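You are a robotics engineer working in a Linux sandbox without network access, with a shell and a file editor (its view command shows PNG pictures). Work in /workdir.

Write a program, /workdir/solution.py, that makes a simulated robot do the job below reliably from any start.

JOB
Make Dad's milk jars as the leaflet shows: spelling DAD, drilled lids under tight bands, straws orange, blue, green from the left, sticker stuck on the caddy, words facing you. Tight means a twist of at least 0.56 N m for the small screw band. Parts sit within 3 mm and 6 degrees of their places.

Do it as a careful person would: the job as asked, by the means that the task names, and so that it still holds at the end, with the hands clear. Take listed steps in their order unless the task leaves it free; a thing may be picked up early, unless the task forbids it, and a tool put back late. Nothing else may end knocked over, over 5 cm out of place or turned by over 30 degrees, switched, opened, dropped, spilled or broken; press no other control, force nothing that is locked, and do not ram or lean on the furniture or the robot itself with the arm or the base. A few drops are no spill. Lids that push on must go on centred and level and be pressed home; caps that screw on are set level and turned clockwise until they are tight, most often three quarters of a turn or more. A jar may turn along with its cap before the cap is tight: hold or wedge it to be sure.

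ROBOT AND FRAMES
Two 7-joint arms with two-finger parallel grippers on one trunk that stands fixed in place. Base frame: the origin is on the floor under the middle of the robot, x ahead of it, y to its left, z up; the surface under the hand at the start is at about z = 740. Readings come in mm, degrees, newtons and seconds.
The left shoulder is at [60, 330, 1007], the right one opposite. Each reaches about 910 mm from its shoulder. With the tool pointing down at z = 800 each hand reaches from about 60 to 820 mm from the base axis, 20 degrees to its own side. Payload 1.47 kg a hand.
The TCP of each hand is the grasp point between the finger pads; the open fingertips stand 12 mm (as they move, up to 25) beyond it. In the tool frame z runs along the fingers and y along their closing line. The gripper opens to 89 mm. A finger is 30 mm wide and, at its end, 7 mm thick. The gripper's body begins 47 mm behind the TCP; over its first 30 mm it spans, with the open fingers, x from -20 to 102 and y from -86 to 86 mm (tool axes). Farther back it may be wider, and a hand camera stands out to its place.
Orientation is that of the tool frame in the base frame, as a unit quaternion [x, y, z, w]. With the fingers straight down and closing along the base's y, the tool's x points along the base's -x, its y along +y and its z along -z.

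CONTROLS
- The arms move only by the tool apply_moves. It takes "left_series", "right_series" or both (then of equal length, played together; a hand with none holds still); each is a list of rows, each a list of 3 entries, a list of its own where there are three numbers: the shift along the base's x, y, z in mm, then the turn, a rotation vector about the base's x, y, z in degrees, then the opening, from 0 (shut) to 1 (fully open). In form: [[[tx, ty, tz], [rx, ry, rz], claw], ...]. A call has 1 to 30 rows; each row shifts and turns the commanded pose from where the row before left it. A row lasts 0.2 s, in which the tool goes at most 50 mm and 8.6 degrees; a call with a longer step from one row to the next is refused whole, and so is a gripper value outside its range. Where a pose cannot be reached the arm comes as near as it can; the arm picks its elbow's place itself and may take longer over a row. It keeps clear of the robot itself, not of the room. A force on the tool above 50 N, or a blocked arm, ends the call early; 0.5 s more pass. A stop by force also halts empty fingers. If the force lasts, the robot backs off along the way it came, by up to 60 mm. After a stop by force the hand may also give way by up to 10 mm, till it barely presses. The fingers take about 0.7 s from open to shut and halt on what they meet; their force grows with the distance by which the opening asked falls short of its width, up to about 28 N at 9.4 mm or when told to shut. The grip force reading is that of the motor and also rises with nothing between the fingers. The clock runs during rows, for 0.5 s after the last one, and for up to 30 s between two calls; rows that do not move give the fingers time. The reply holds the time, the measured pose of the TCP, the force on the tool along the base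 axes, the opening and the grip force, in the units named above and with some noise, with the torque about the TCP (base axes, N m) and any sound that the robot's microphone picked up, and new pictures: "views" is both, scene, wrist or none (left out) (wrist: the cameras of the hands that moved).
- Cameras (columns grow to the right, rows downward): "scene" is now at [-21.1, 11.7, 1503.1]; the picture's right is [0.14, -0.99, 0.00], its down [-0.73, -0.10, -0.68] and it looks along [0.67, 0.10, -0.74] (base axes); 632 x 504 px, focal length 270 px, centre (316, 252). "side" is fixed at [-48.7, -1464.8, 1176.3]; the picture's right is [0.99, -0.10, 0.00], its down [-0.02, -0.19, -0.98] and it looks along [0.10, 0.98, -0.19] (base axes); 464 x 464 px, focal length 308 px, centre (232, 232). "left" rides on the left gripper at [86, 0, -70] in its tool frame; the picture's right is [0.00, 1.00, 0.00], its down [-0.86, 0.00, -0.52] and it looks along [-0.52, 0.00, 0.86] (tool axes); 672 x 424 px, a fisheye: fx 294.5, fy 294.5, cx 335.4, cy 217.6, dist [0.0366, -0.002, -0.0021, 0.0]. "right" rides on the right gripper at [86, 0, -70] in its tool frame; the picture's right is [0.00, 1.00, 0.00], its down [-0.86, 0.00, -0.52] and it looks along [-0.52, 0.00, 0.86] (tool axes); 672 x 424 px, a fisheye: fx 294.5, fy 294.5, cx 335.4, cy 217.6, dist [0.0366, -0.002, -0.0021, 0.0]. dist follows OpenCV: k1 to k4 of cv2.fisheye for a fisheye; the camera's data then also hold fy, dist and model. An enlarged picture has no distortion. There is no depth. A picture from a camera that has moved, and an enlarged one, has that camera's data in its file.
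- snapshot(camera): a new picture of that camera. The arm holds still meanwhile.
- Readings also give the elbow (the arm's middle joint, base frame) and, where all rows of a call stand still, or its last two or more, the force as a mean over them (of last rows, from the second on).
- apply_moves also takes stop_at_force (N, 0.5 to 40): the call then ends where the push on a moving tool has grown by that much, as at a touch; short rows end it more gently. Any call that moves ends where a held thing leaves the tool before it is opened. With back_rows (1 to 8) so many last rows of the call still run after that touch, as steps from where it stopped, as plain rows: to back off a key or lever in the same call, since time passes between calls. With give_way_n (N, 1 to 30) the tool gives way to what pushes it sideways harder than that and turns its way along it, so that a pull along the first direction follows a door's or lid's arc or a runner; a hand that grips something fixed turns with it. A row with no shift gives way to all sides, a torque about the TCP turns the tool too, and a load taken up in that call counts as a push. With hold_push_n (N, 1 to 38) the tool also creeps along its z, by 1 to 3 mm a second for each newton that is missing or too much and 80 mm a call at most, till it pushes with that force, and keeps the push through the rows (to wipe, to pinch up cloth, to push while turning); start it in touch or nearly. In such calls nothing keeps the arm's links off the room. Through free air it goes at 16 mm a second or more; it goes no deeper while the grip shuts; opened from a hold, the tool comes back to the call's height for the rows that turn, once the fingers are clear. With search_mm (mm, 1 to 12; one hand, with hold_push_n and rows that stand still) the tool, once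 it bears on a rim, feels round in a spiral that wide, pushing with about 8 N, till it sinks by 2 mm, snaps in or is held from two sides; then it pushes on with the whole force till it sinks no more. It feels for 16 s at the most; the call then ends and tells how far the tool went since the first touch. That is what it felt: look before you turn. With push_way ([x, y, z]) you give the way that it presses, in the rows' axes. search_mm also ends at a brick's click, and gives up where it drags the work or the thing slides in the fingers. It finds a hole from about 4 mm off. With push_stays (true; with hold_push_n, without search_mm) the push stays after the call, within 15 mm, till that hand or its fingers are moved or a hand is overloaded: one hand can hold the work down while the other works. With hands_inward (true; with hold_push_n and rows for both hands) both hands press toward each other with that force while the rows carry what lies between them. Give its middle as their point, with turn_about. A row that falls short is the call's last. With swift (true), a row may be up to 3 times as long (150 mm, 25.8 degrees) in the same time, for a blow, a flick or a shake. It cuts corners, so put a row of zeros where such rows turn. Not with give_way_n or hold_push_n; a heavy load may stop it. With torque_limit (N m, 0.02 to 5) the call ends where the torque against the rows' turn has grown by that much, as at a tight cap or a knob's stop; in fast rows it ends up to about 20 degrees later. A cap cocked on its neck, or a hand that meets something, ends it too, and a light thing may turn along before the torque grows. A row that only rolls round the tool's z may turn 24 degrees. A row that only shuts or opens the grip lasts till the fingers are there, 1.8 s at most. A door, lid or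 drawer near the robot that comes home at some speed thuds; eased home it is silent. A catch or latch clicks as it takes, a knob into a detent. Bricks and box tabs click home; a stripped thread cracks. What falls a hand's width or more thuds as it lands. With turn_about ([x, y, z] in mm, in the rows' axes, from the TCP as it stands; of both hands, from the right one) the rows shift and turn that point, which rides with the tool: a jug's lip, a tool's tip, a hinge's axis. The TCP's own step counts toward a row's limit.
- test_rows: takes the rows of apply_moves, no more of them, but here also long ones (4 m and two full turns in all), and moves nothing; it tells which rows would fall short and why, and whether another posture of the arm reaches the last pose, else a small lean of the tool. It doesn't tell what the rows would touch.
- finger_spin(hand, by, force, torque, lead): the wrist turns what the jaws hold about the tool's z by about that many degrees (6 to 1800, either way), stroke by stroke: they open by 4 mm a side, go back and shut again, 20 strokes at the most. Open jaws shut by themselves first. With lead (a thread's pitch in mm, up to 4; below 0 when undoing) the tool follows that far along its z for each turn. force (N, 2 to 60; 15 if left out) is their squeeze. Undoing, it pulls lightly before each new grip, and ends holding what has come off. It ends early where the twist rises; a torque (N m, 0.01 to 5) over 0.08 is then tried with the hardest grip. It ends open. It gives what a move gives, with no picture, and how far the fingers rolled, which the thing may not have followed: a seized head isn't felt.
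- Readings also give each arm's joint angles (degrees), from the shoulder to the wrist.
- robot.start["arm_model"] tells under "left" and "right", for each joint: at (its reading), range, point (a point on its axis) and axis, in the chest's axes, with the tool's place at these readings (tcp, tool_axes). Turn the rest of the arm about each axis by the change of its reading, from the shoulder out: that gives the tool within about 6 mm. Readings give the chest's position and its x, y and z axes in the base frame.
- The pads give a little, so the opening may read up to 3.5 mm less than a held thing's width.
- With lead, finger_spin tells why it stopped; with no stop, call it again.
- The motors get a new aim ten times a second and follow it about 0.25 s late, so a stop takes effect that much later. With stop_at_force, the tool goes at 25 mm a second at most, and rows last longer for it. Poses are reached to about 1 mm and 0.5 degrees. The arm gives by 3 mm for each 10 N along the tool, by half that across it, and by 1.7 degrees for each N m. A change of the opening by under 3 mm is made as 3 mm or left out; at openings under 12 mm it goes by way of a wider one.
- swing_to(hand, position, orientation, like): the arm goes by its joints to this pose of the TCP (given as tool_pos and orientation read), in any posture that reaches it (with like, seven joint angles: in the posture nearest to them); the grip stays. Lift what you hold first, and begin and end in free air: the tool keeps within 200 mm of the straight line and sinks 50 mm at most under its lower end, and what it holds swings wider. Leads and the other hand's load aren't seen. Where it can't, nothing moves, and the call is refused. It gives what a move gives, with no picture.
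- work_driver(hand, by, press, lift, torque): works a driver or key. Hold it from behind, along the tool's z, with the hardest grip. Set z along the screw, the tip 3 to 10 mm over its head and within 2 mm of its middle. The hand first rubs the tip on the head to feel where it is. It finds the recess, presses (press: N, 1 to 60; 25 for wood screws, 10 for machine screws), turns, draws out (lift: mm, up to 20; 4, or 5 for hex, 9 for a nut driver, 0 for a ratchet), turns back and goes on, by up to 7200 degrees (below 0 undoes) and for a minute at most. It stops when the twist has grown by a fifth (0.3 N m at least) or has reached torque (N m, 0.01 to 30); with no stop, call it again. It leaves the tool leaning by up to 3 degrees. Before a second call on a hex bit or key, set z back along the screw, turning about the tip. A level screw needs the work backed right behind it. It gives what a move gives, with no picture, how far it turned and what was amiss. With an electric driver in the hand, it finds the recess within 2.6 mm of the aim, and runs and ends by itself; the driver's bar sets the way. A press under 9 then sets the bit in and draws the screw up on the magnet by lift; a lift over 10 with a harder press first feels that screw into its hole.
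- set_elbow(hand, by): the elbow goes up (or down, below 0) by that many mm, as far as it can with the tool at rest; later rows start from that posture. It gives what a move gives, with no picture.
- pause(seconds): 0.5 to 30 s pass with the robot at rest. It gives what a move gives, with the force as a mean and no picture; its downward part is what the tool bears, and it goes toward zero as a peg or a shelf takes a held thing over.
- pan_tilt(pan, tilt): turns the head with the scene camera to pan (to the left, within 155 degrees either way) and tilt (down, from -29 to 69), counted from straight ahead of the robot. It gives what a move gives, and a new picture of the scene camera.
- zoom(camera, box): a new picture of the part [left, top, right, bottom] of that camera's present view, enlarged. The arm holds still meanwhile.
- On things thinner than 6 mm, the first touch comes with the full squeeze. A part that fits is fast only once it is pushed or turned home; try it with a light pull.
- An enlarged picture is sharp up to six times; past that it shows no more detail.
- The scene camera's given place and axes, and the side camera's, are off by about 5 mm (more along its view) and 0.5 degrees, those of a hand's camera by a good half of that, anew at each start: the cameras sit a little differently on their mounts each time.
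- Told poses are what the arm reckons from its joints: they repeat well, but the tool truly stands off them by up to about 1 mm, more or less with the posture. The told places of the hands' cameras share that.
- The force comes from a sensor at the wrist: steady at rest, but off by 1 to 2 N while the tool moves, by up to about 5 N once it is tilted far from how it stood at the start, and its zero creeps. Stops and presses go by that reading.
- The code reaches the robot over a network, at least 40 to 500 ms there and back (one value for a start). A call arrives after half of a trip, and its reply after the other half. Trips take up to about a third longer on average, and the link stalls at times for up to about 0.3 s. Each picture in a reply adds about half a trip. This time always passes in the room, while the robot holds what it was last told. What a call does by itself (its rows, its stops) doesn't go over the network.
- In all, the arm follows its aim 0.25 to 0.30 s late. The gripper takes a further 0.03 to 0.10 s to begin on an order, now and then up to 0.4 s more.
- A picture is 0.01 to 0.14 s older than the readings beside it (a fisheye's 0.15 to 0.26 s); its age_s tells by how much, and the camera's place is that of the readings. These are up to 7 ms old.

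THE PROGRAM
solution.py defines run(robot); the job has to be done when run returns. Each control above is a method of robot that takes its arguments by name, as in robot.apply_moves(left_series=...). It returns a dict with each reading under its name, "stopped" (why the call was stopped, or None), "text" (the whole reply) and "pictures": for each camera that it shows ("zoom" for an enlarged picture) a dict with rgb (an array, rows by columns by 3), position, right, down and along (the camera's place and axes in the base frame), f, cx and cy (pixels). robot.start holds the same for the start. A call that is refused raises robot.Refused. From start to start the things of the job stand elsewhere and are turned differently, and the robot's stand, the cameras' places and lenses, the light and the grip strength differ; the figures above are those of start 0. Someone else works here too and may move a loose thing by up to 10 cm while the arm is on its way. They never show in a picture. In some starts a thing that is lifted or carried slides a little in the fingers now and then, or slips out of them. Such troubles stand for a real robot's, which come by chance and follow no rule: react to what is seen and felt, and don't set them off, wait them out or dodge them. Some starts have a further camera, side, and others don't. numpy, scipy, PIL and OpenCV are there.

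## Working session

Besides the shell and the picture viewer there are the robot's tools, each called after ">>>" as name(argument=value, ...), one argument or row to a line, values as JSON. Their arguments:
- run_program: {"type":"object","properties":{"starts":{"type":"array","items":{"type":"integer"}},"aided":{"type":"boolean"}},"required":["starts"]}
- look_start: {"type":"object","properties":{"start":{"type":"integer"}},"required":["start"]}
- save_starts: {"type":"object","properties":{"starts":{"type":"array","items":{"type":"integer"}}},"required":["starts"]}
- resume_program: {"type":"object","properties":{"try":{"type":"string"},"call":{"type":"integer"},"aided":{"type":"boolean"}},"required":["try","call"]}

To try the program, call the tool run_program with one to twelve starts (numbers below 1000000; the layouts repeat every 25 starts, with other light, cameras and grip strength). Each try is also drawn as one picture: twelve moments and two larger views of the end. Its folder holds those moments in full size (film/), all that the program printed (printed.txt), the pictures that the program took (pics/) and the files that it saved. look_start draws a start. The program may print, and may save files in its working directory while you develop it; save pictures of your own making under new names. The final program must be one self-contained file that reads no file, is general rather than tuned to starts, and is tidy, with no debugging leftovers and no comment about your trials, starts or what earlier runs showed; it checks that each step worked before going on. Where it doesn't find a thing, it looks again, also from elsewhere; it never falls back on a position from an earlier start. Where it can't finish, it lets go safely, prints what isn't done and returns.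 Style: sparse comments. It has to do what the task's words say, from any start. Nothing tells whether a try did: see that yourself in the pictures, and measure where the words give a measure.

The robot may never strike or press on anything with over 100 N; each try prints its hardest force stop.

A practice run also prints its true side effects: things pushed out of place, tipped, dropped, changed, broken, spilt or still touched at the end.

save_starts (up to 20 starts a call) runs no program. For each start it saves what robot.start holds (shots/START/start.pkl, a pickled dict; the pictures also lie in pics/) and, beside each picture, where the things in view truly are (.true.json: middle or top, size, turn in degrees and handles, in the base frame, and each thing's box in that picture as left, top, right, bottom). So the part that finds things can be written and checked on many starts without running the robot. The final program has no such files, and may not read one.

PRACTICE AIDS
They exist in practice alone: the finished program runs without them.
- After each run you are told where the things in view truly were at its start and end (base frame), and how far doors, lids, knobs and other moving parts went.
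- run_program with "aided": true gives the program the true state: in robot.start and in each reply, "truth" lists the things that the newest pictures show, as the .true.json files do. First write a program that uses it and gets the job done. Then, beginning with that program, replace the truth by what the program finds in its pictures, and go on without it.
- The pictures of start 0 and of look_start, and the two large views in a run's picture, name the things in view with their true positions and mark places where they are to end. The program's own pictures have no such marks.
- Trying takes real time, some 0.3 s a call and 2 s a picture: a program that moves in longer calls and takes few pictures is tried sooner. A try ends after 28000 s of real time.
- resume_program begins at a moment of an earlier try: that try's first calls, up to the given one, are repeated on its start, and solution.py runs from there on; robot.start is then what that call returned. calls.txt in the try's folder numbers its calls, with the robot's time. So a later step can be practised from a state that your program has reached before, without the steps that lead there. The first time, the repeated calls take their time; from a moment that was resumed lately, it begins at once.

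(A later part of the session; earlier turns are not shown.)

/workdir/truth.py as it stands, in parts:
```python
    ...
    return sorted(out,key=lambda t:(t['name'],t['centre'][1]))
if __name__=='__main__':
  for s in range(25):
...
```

View /workdir/pics/m0.png

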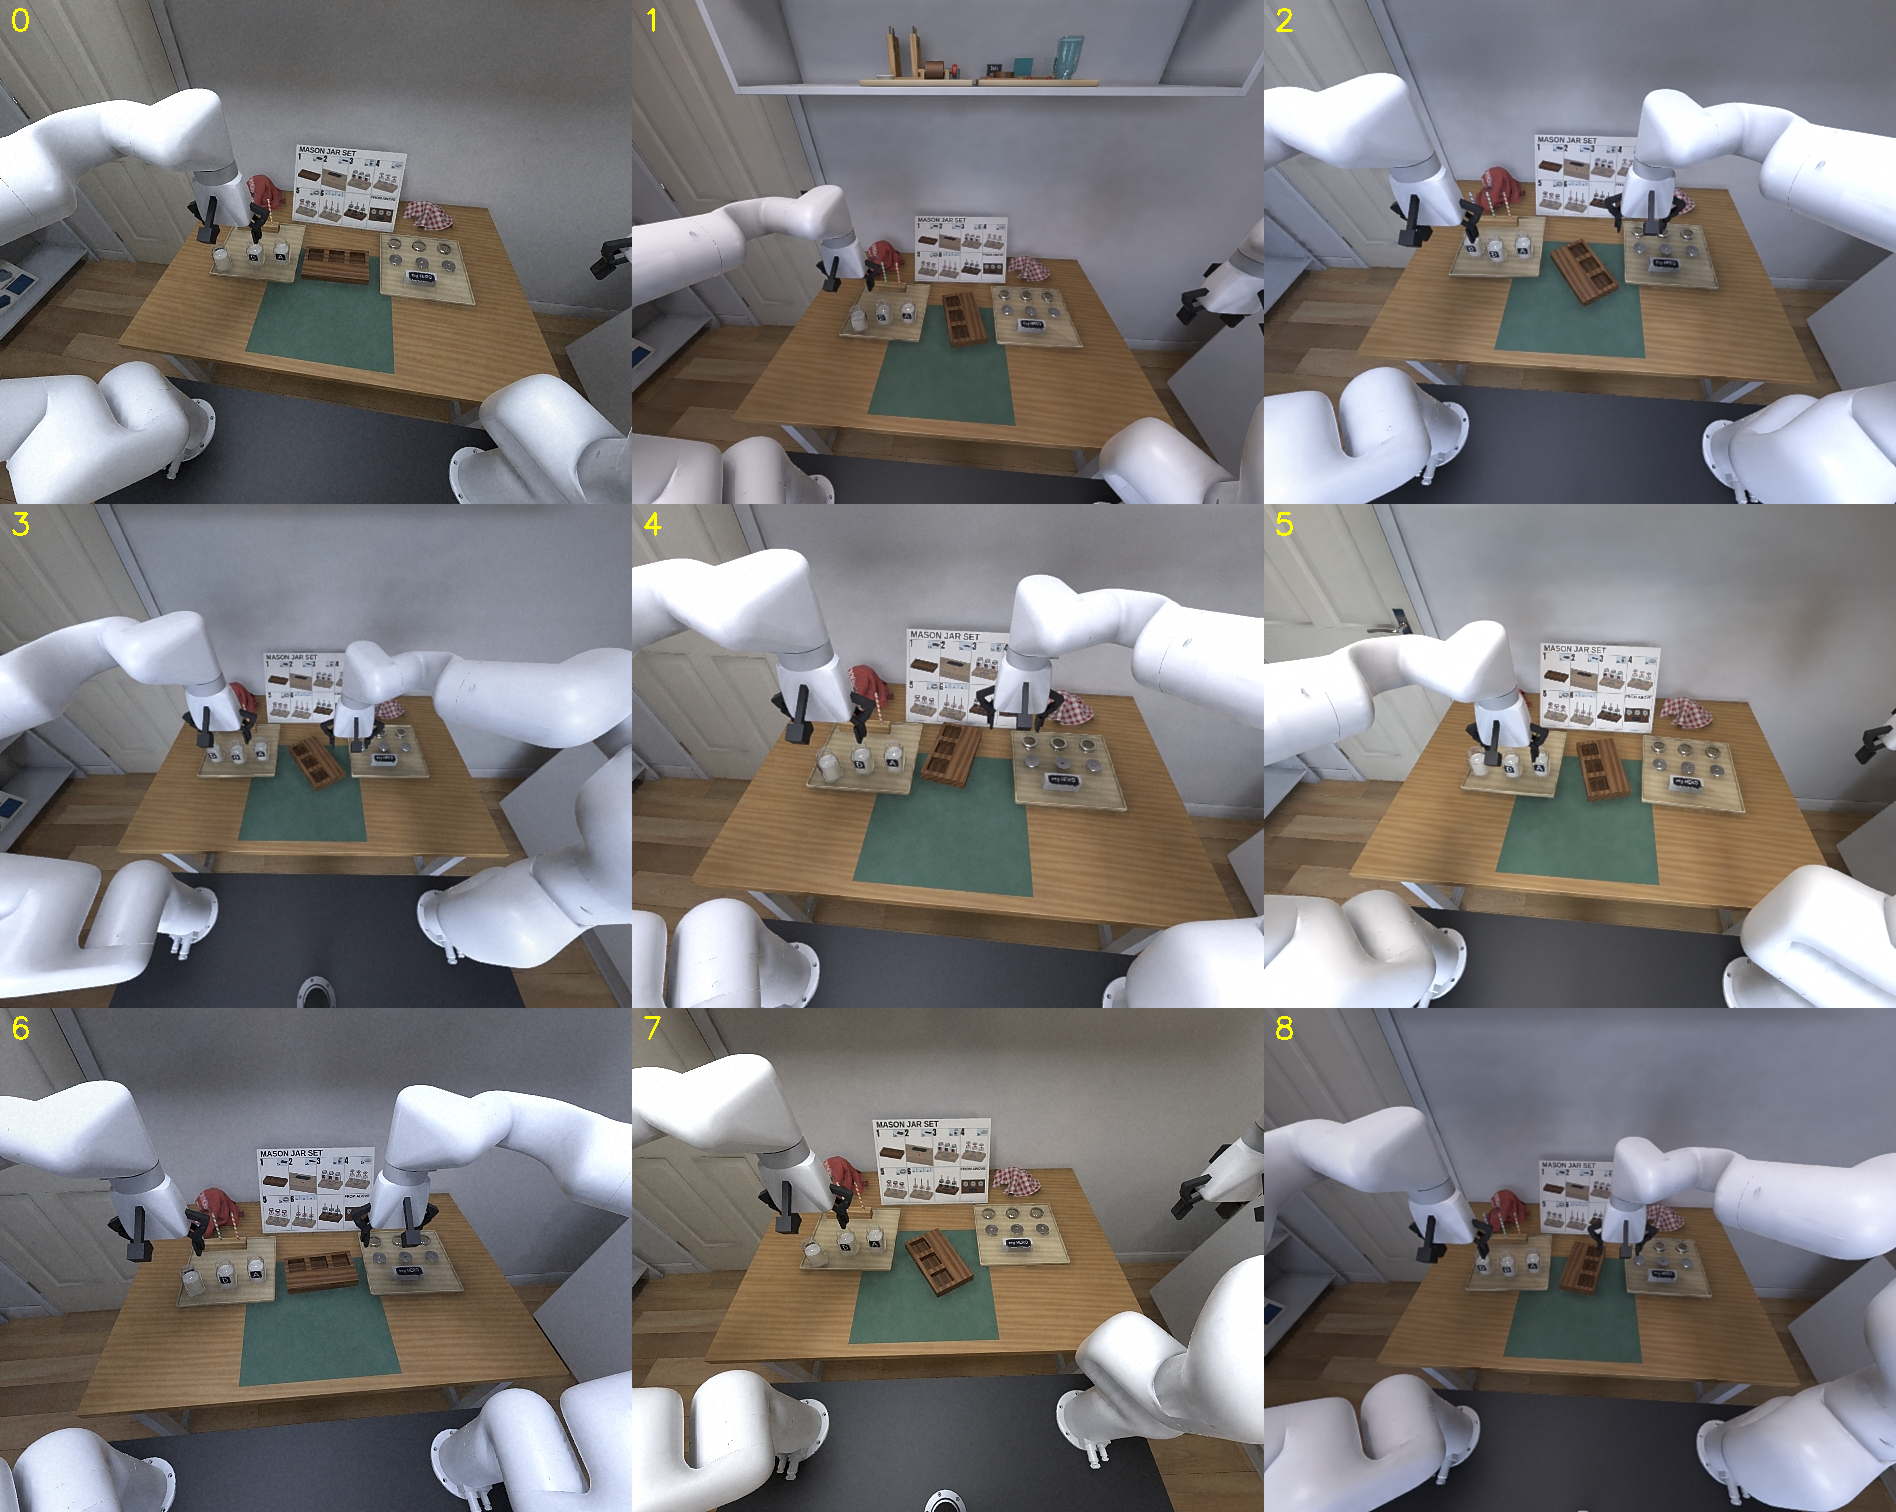

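```bash
cd /workdir; cat > solution.py <<'E'
import numpy as np
def run(robot):
    robot.zoom(camera="scene", box=[285,135,415,235])
    robot.zoom(camera="scene", box=[290,140,352,190])
    robot.zoom(camera="scene", box=[346,145,412,195])
    robot.zoom(camera="scene", box=[290,178,352,228])
    robot.zoom(camera="scene", box=[346,183,412,233])
    robot.zoom(camera="scene", box=[295,220,385,292])
    robot.zoom(camera="scene", box=[375,220,475,300])
    robot.zoom(camera="scene", box=[205,195,315,290])
    robot.zoom(camera="left", box=[270,180,480,390])
    robot.zoom(camera="right", box=[390,180,560,340])
E
```

```text
(no output)
```

>>> run_program(
  starts=[0],
)

```text
start 0: the program ran to its end; ended at 2 s after 10 calls; force stops 0; side effects: none; picture: runs/003_start0/film.png
truly, at the start (base frame, mm): oak jar caddy middle [604.0, 34.0, 757.0], turned -88.0 degrees; small mason jar middle [590.0, 322.0, 793.0], turned -89.0 degrees; small drilled lid middle [659.0, -177.0, 759.0], turned -90.0 degrees; striped straw middle [756.0, 306.0, 825.0], turned -89.0 degrees; small mason jar middle [607.0, 229.0, 793.0], turned -89.0 degrees; small drilled lid middle [658.0, -269.0, 759.0], turned -90.0 degrees; striped straw middle [753.0, 426.0, 825.0], turned -89.0 degrees; small mason jar middle [551.0, 434.0, 793.0], turned 120.0 degrees; small drilled lid middle [658.0, -361.0, 759.0], turned -90.0 degrees; striped straw middle [754.0, 366.0, 825.0], turned -89.0 degrees; speech bubble sticker middle [568.0, -252.0, 786.0], turned -90.0 degrees; small screw band middle [746.0, -177.0, 753.0], turned -90.0 degrees; small screw band middle [745.0, -361.0, 753.0], turned -90.0 degrees; small screw band middle [745.0, -269.0,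 753.0], turned -90.0 degrees; jar tray middle [650.0, 323.0, 760.0], turned -89.0 degrees
truly, at the end (base frame, mm): oak jar caddy middle [604.0, 34.0, 757.0], turned -88.0 degrees; small mason jar middle [590.0, 322.0, 793.0], turned -89.0 degrees; small drilled lid middle [659.0, -177.0, 759.0], turned -90.0 degrees; striped straw middle [756.0, 306.0, 825.0], turned -89.0 degrees; small mason jar middle [607.0, 229.0, 793.0], turned -89.0 degrees; small drilled lid middle [658.0, -269.0, 759.0], turned -90.0 degrees; striped straw middle [753.0, 426.0, 825.0], turned -89.0 degrees; small mason jar middle [551.0, 434.0, 793.0], turned 120.0 degrees; small drilled lid middle [658.0, -361.0, 759.0], turned -90.0 degrees; striped straw middle [754.0, 366.0, 825.0], turned -89.0 degrees; speech bubble sticker middle [568.0, -252.0, 786.0], turned -90.0 degrees; small screw band middle [746.0, -177.0, 753.0], turned -90.0 degrees; small screw band middle [745.0, -361.0, 753.0], turned -90.0 degrees; small screw band middle [745.0, -269.0, 753.0], turned -90.0 degrees; jar tray middle [650.0, 323.0, 760.0], turned -89.0 degrees
```

```bash
cd /workdir; ls -R runs/003_start0; cat runs/003_start0/calls.txt; cat runs/003_start0/pics/001*.json; python3 -c "
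import cv2,glob
for f in sorted(glob.glob('runs/003_start0/pics/*.png')): print(f,cv2.imread(f).shape)"
```

```text
runs/003_start0:
calls.txt
film
film.png
pics
printed.txt
solution.py

runs/003_start0/film:
00_0s.png
01_0s.png
02_0s.png
03_0s.png
04_0s.png
05_0s.png
06_2s.png
07_2s.png
08_2s.png
09_2s.png
10_2s.png
11_2s.png

runs/003_start0/pics:
000_left.json
000_left.png
000_right.json
000_right.png
000_scene.json
000_scene.png
000_side.json
000_side.png
001_zoom.json
001_zoom.png
002_zoom.json
002_zoom.png
003_zoom.json
003_zoom.png
004_zoom.json
004_zoom.png
005_zoom.json
005_zoom.png
006_zoom.json
006_zoom.png
007_zoom.json
007_zoom.png
008_zoom.json
008_zoom.png
009_zoom.json
009_zoom.png
010_zoom.json
010_zoom.png
1 0.1 s zoom
2 0.3 s zoom
3 0.5 s zoom
4 0.7 s zoom
5 0.8 s zoom
6 1.0 s zoom
7 1.2 s zoom
8 1.4 s zoom
9 1.6 s zoom
10 1.8 s zoom
{"position": [-21.1, 11.7, 1503.1], "right": [0.1423, -0.9898, 0.0], "down": [-0.7283, -0.1047, -0.6772], "along": [0.6703, 0.0964, -0.7358], "f": 1313.8, "cx": 150.7, "cy": 577.7, "age_s": 0.028}runs/003_start0/pics/000_left.png (424, 672, 3)
runs/003_start0/pics/000_right.png (424, 672, 3)
runs/003_start0/pics/000_scene.png (504, 632, 3)
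runs/003_start0/pics/000_side.png (464, 464, 3)
runs/003_start0/pics/001_zoom.png (504, 632, 3)
runs/003_start0/pics/002_zoom.png (504, 632, 3)
runs/003_start0/pics/003_zoom.png (504, 632, 3)
runs/003_start0/pics/004_zoom.png (504, 632, 3)
runs/003_start0/pics/005_zoom.png (504, 632, 3)
runs/003_start0/pics/006_zoom.png (504, 632, 3)
runs/003_start0/pics/007_zoom.png (504, 632, 3)
runs/003_start0/pics/008_zoom.png (504, 632, 3)
runs/003_start0/pics/009_zoom.png (672, 672, 3)
runs/003_start0/pics/010_zoom.png (672, 672, 3)
```

View /workdir/runs/003_start0/film.png

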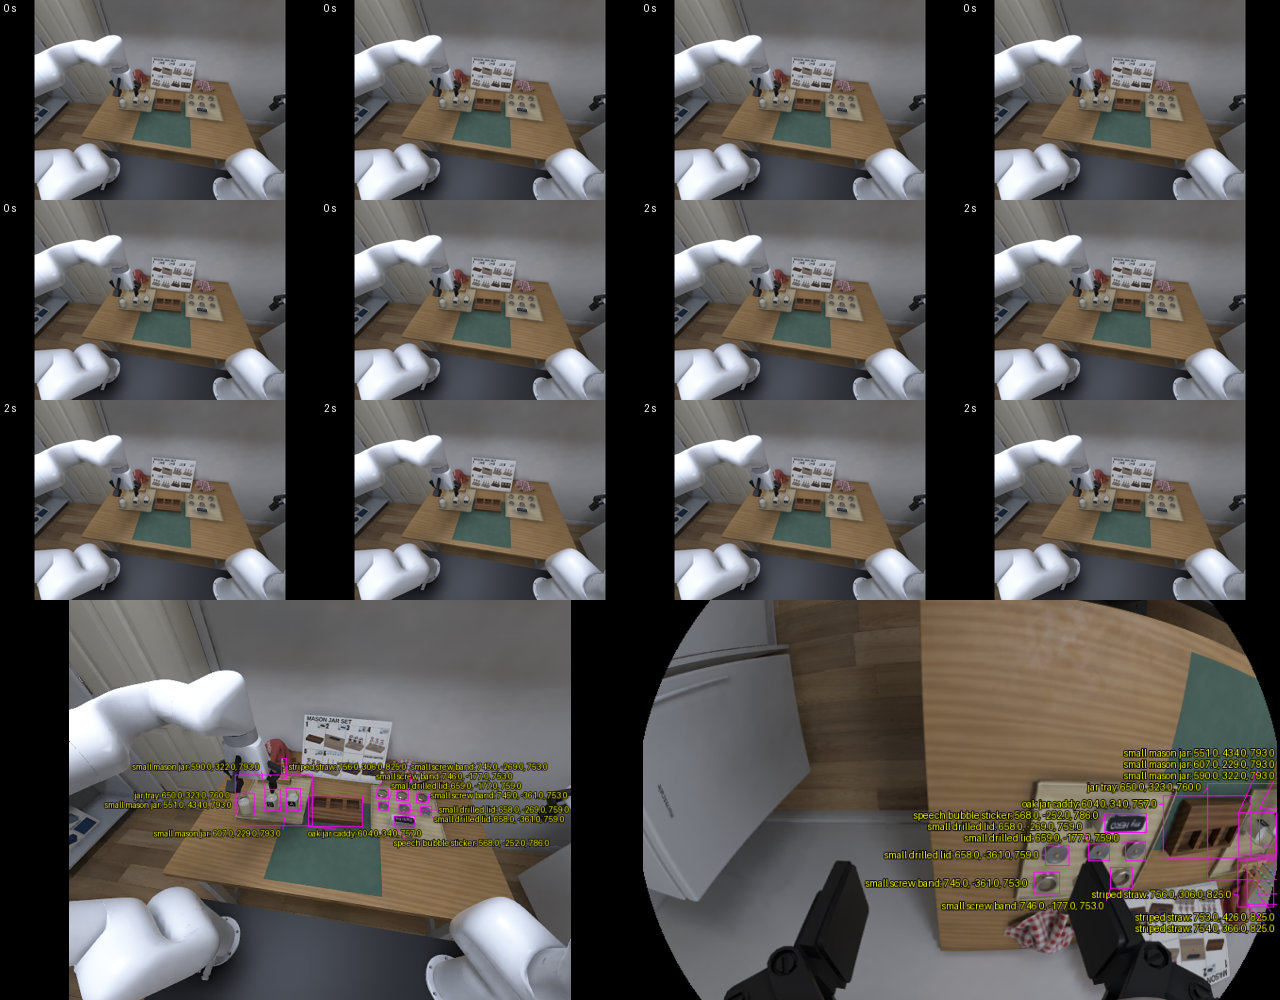

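```bash
cd /workdir; cat > mont.py <<'E'
import cv2,sys,numpy as np,os
def mont(files,out,cols=2,w=None,label=True):
    ims=[cv2.imread(f) for f in files]
    if w: ims=[cv2.resize(i,(w,int(i.shape[0]*w/i.shape[1])),interpolation=cv2.INTER_AREA if w<i.shape[1] else cv2.INTER_CUBIC) for i in ims]
    H=max(i.shape[0] for i in ims);W=max(i.shape[1] for i in ims)
    rows=(len(ims)+cols-1)//cols
    o=np.zeros((rows*H,cols*W,3),np.uint8)
    for k,i in enumerate(ims):
        if label: cv2.putText(i,os.path.basename(files[k])[:-4],(4,14),0,0.5,(0,255,255),1)
        o[k//cols*H:k//cols*H+i.shape[0],k%cols*W:k%cols*W+i.shape[1]]=i
    cv2.imwrite(out,o)
if __name__=='__main__':
    mont(sys.argv[4:],sys.argv[1],int(sys.argv[2]),int(sys.argv[3]) or None)
E
python3 mont.py pics/a.png 2 900 runs/003_start0/pics/00[2345]_zoom.png; python3 mont.py pics/b.png 3 0 runs/003_start0/pics/00[16789]_zoom.png runs/003_start0/pics/010_zoom.png
```

```text
(no output)
```

View /workdir/pics/a.png

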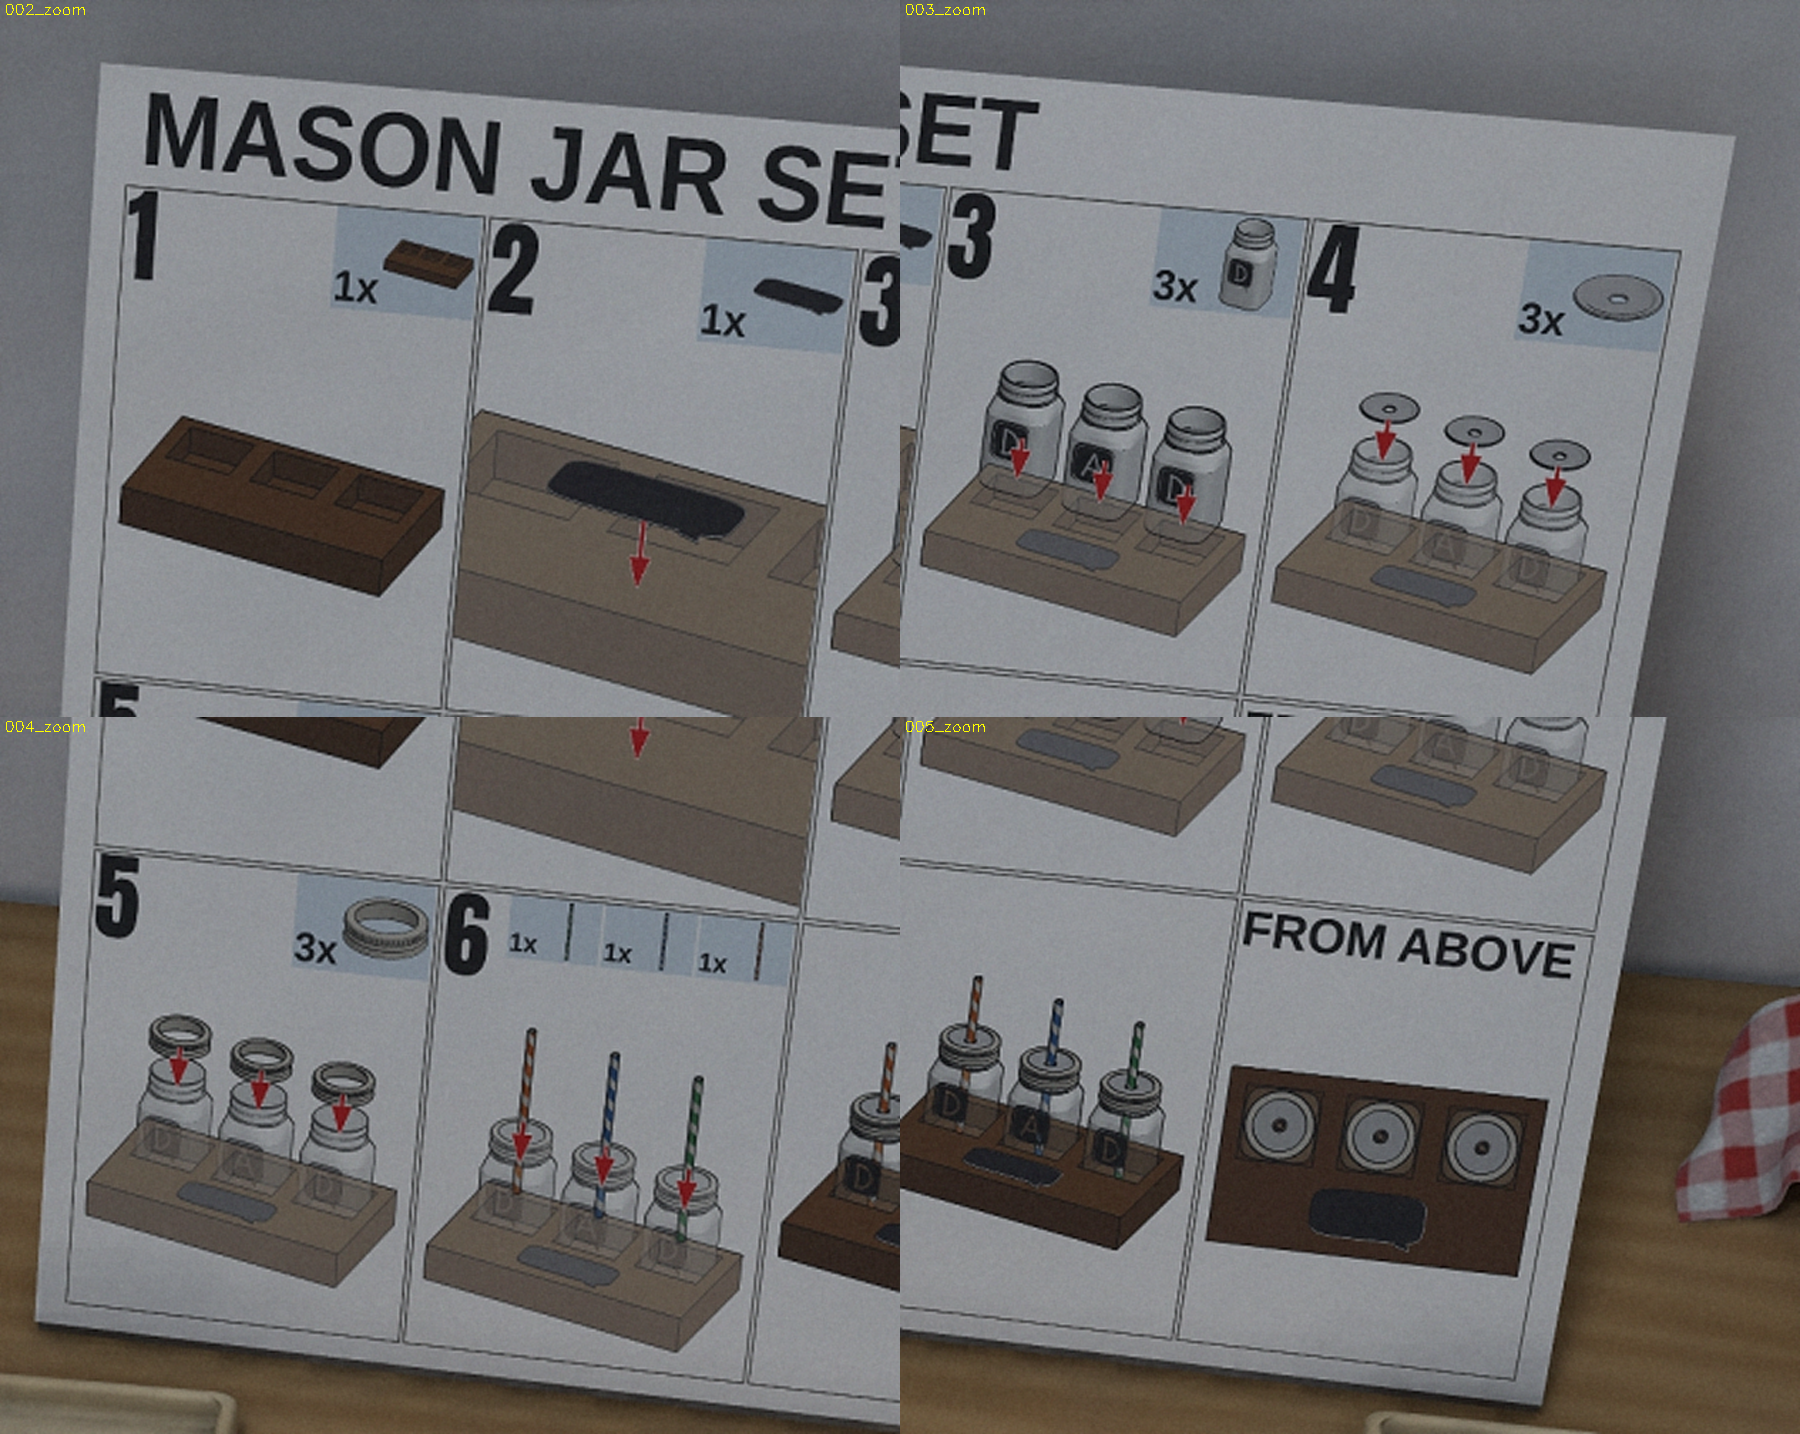

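View /workdir/pics/b.png

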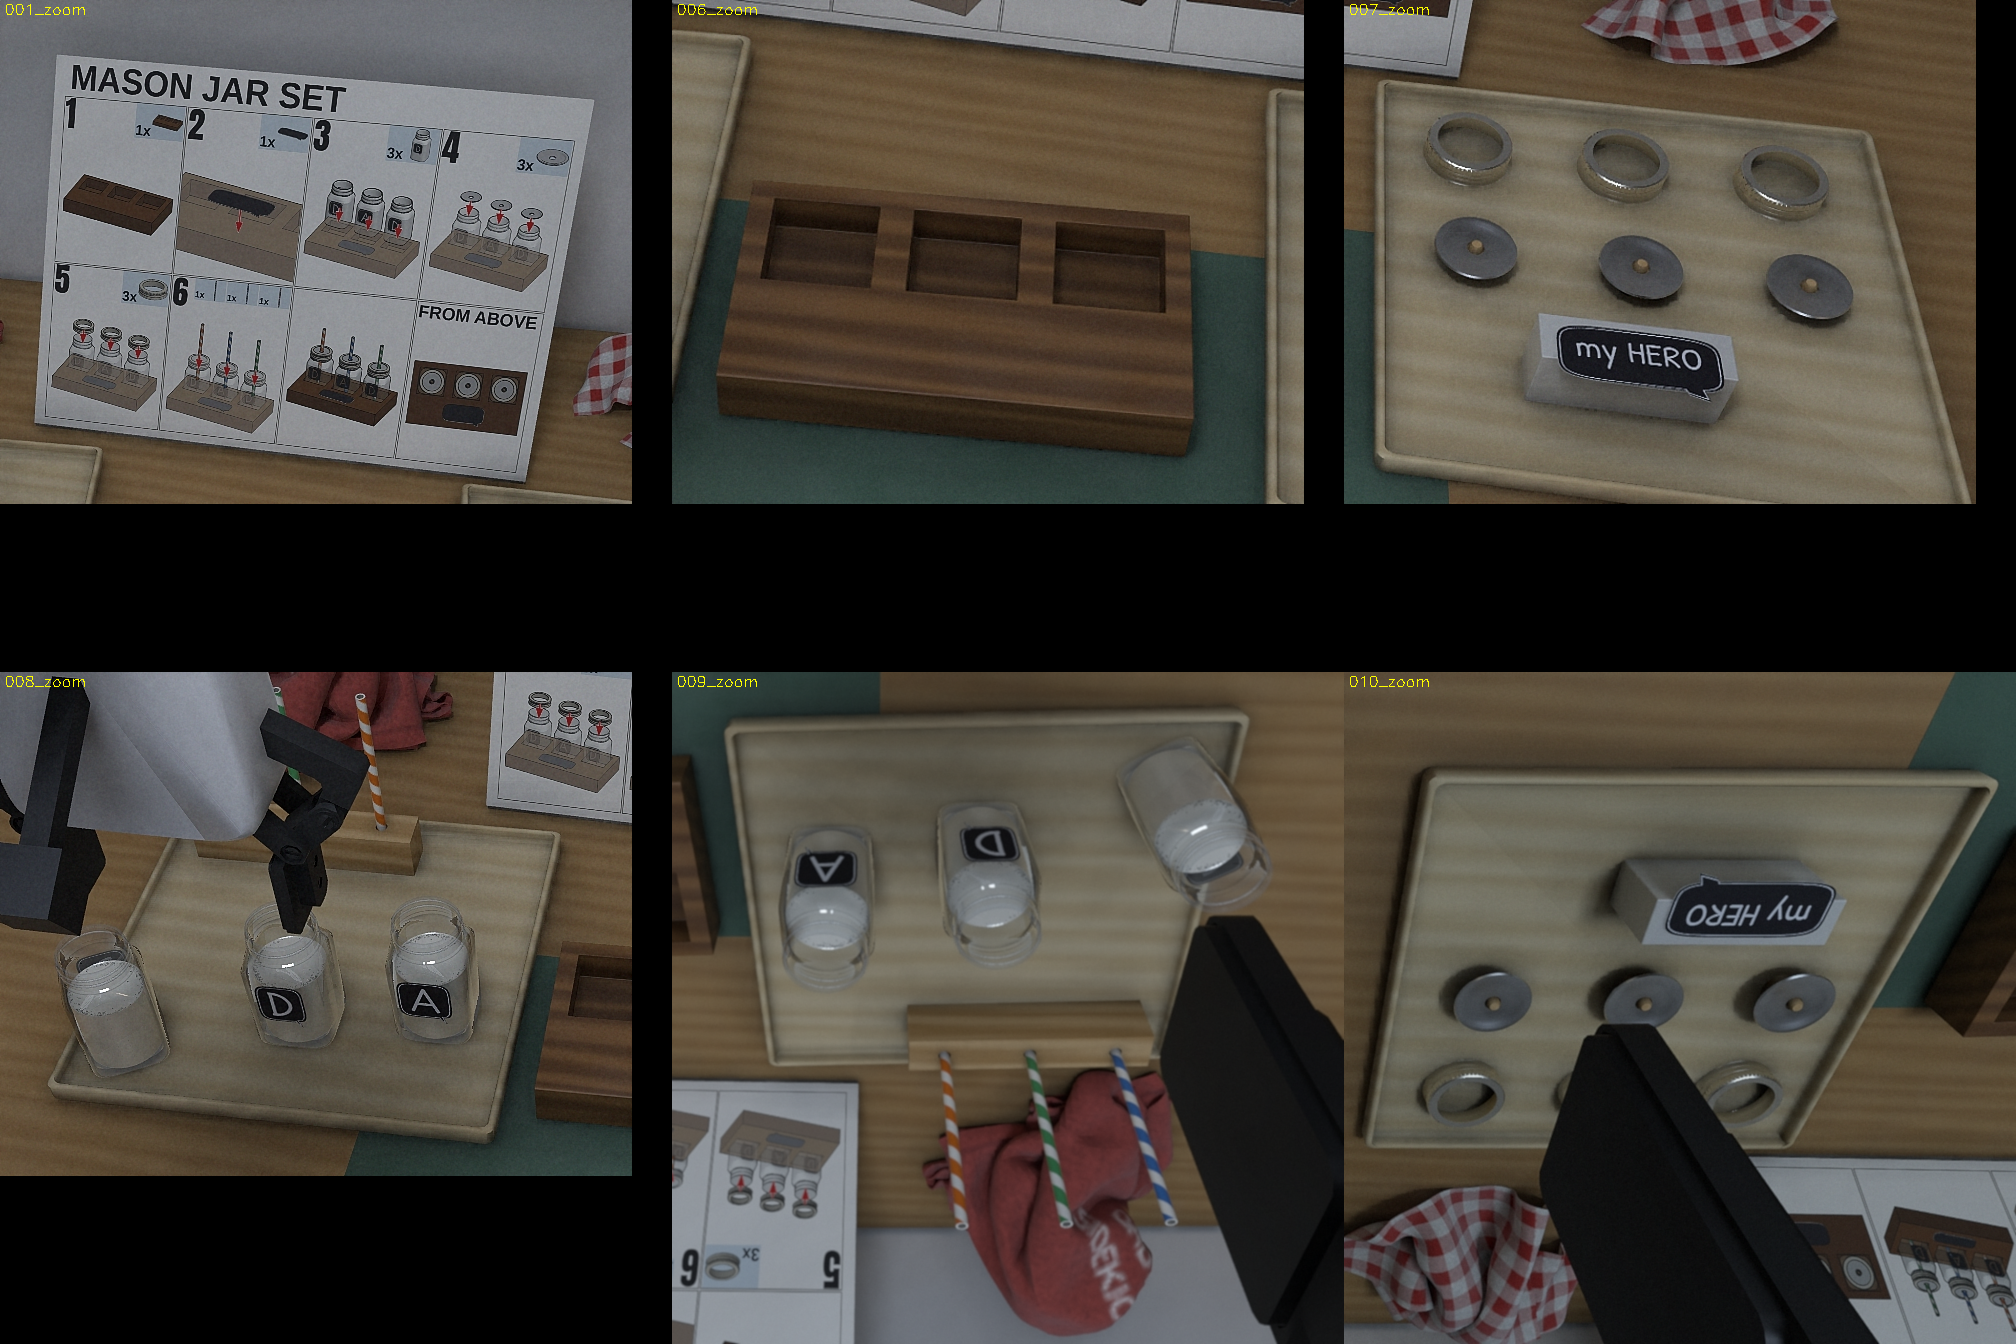

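>>> look_start(
  start=3,
)

```text
time: 0.0
left_tool_pos: [401.6, 229.5, 1071.8]
left_orientation: [0.0, 1.0, 0.0, 0.001]
left_contact_force: [0.0, 0.0, 0.0]
left_torque: [0.0, 0.0, 0.0]
left_finger_gap: 88.8
left_gripper_force: 0.0
left_joint angles: [83.2, -41.0, -46.5, 121.2, -28.5, 89.7, -135.2]
left_elbow: [78.0, 497.9, 1252.1]
right_tool_pos: [453.9, -90.5, 998.9]
right_orientation: [0.0, 1.0, 0.0, 0.0]
right_contact_force: [0.0, 0.0, 0.0]
right_torque: [0.0, 0.0, 0.0]
right_finger_gap: 88.8
right_gripper_force: 0.1
right_joint angles: [25.6, -2.8, 5.6, 114.7, 0.3, 68.0, -149.0]
right_elbow: [91.9, -308.9, 1302.0]
chest position: [0.2, 0.0, 1007.1]
chest axes: [[1.0, 0.0004, 0.0], [-0.0004, 1.0, 0.0], [0.0, 0.0, 1.0]]
head pan, tilt: [0.9, 50.1]
pictures: runs/004_start3/pics/000_scene.png, runs/004_start3/pics/000_right.png, runs/004_start3/pics/000_left.png, runs/004_start3/pics/000_side.png
```

```bash
cd /workdir; python3 - <<'E'
import json,glob
keys=set()
for f in glob.glob('shots/*/pics/*.true.json'):
    d=json.load(open(f)); keys|=set(d)
    for t in d['things']: keys|={t['name']+':'+k for k in t}
print(sorted(keys))
E
```

```text
['jar tray:box', 'jar tray:centre', 'jar tray:foot_top_z', 'jar tray:name', 'jar tray:size', 'jar tray:tilt', 'jar tray:yaw', 'lid tray:box', 'lid tray:centre', 'lid tray:foot_top_z', 'lid tray:name', 'lid tray:size', 'lid tray:tilt', 'lid tray:yaw', 'oak jar caddy:box', 'oak jar caddy:centre', 'oak jar caddy:foot_top_z', 'oak jar caddy:name', 'oak jar caddy:size', 'oak jar caddy:tilt', 'oak jar caddy:yaw', 'small drilled lid:box', 'small drilled lid:centre', 'small drilled lid:foot_top_z', 'small drilled lid:name', 'small drilled lid:size', 'small drilled lid:tilt', 'small drilled lid:yaw', 'small mason jar:box', 'small mason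 jar:centre', 'small mason jar:foot_top_z', 'small mason jar:name', 'small mason jar:size', 'small mason jar:tilt', 'small mason jar:yaw', 'small screw band:box', 'small screw band:centre', 'small screw band:foot_top_z', 'small screw band:name', 'small screw band:size', 'small screw band:tilt', 'small screw band:yaw', 'speech bubble sticker:box', 'speech bubble sticker:centre', 'speech bubble sticker:foot_top_z', 'speech bubble sticker:name', 'speech bubble sticker:size', 'speech bubble sticker:tilt', 'speech bubble sticker:yaw', 'striped straw:box', 'striped straw:centre', 'striped straw:foot_top_z', 'striped straw:name', 'striped straw:size', 'striped straw:tilt', 'striped straw:yaw', 'things', 'time_s']
```

```bash
cd /workdir; python3 mont.py pics/a.png 2 948 runs/004_start3/pics/000_{scene,right,left,side}.png
```

```text
(no output)
```

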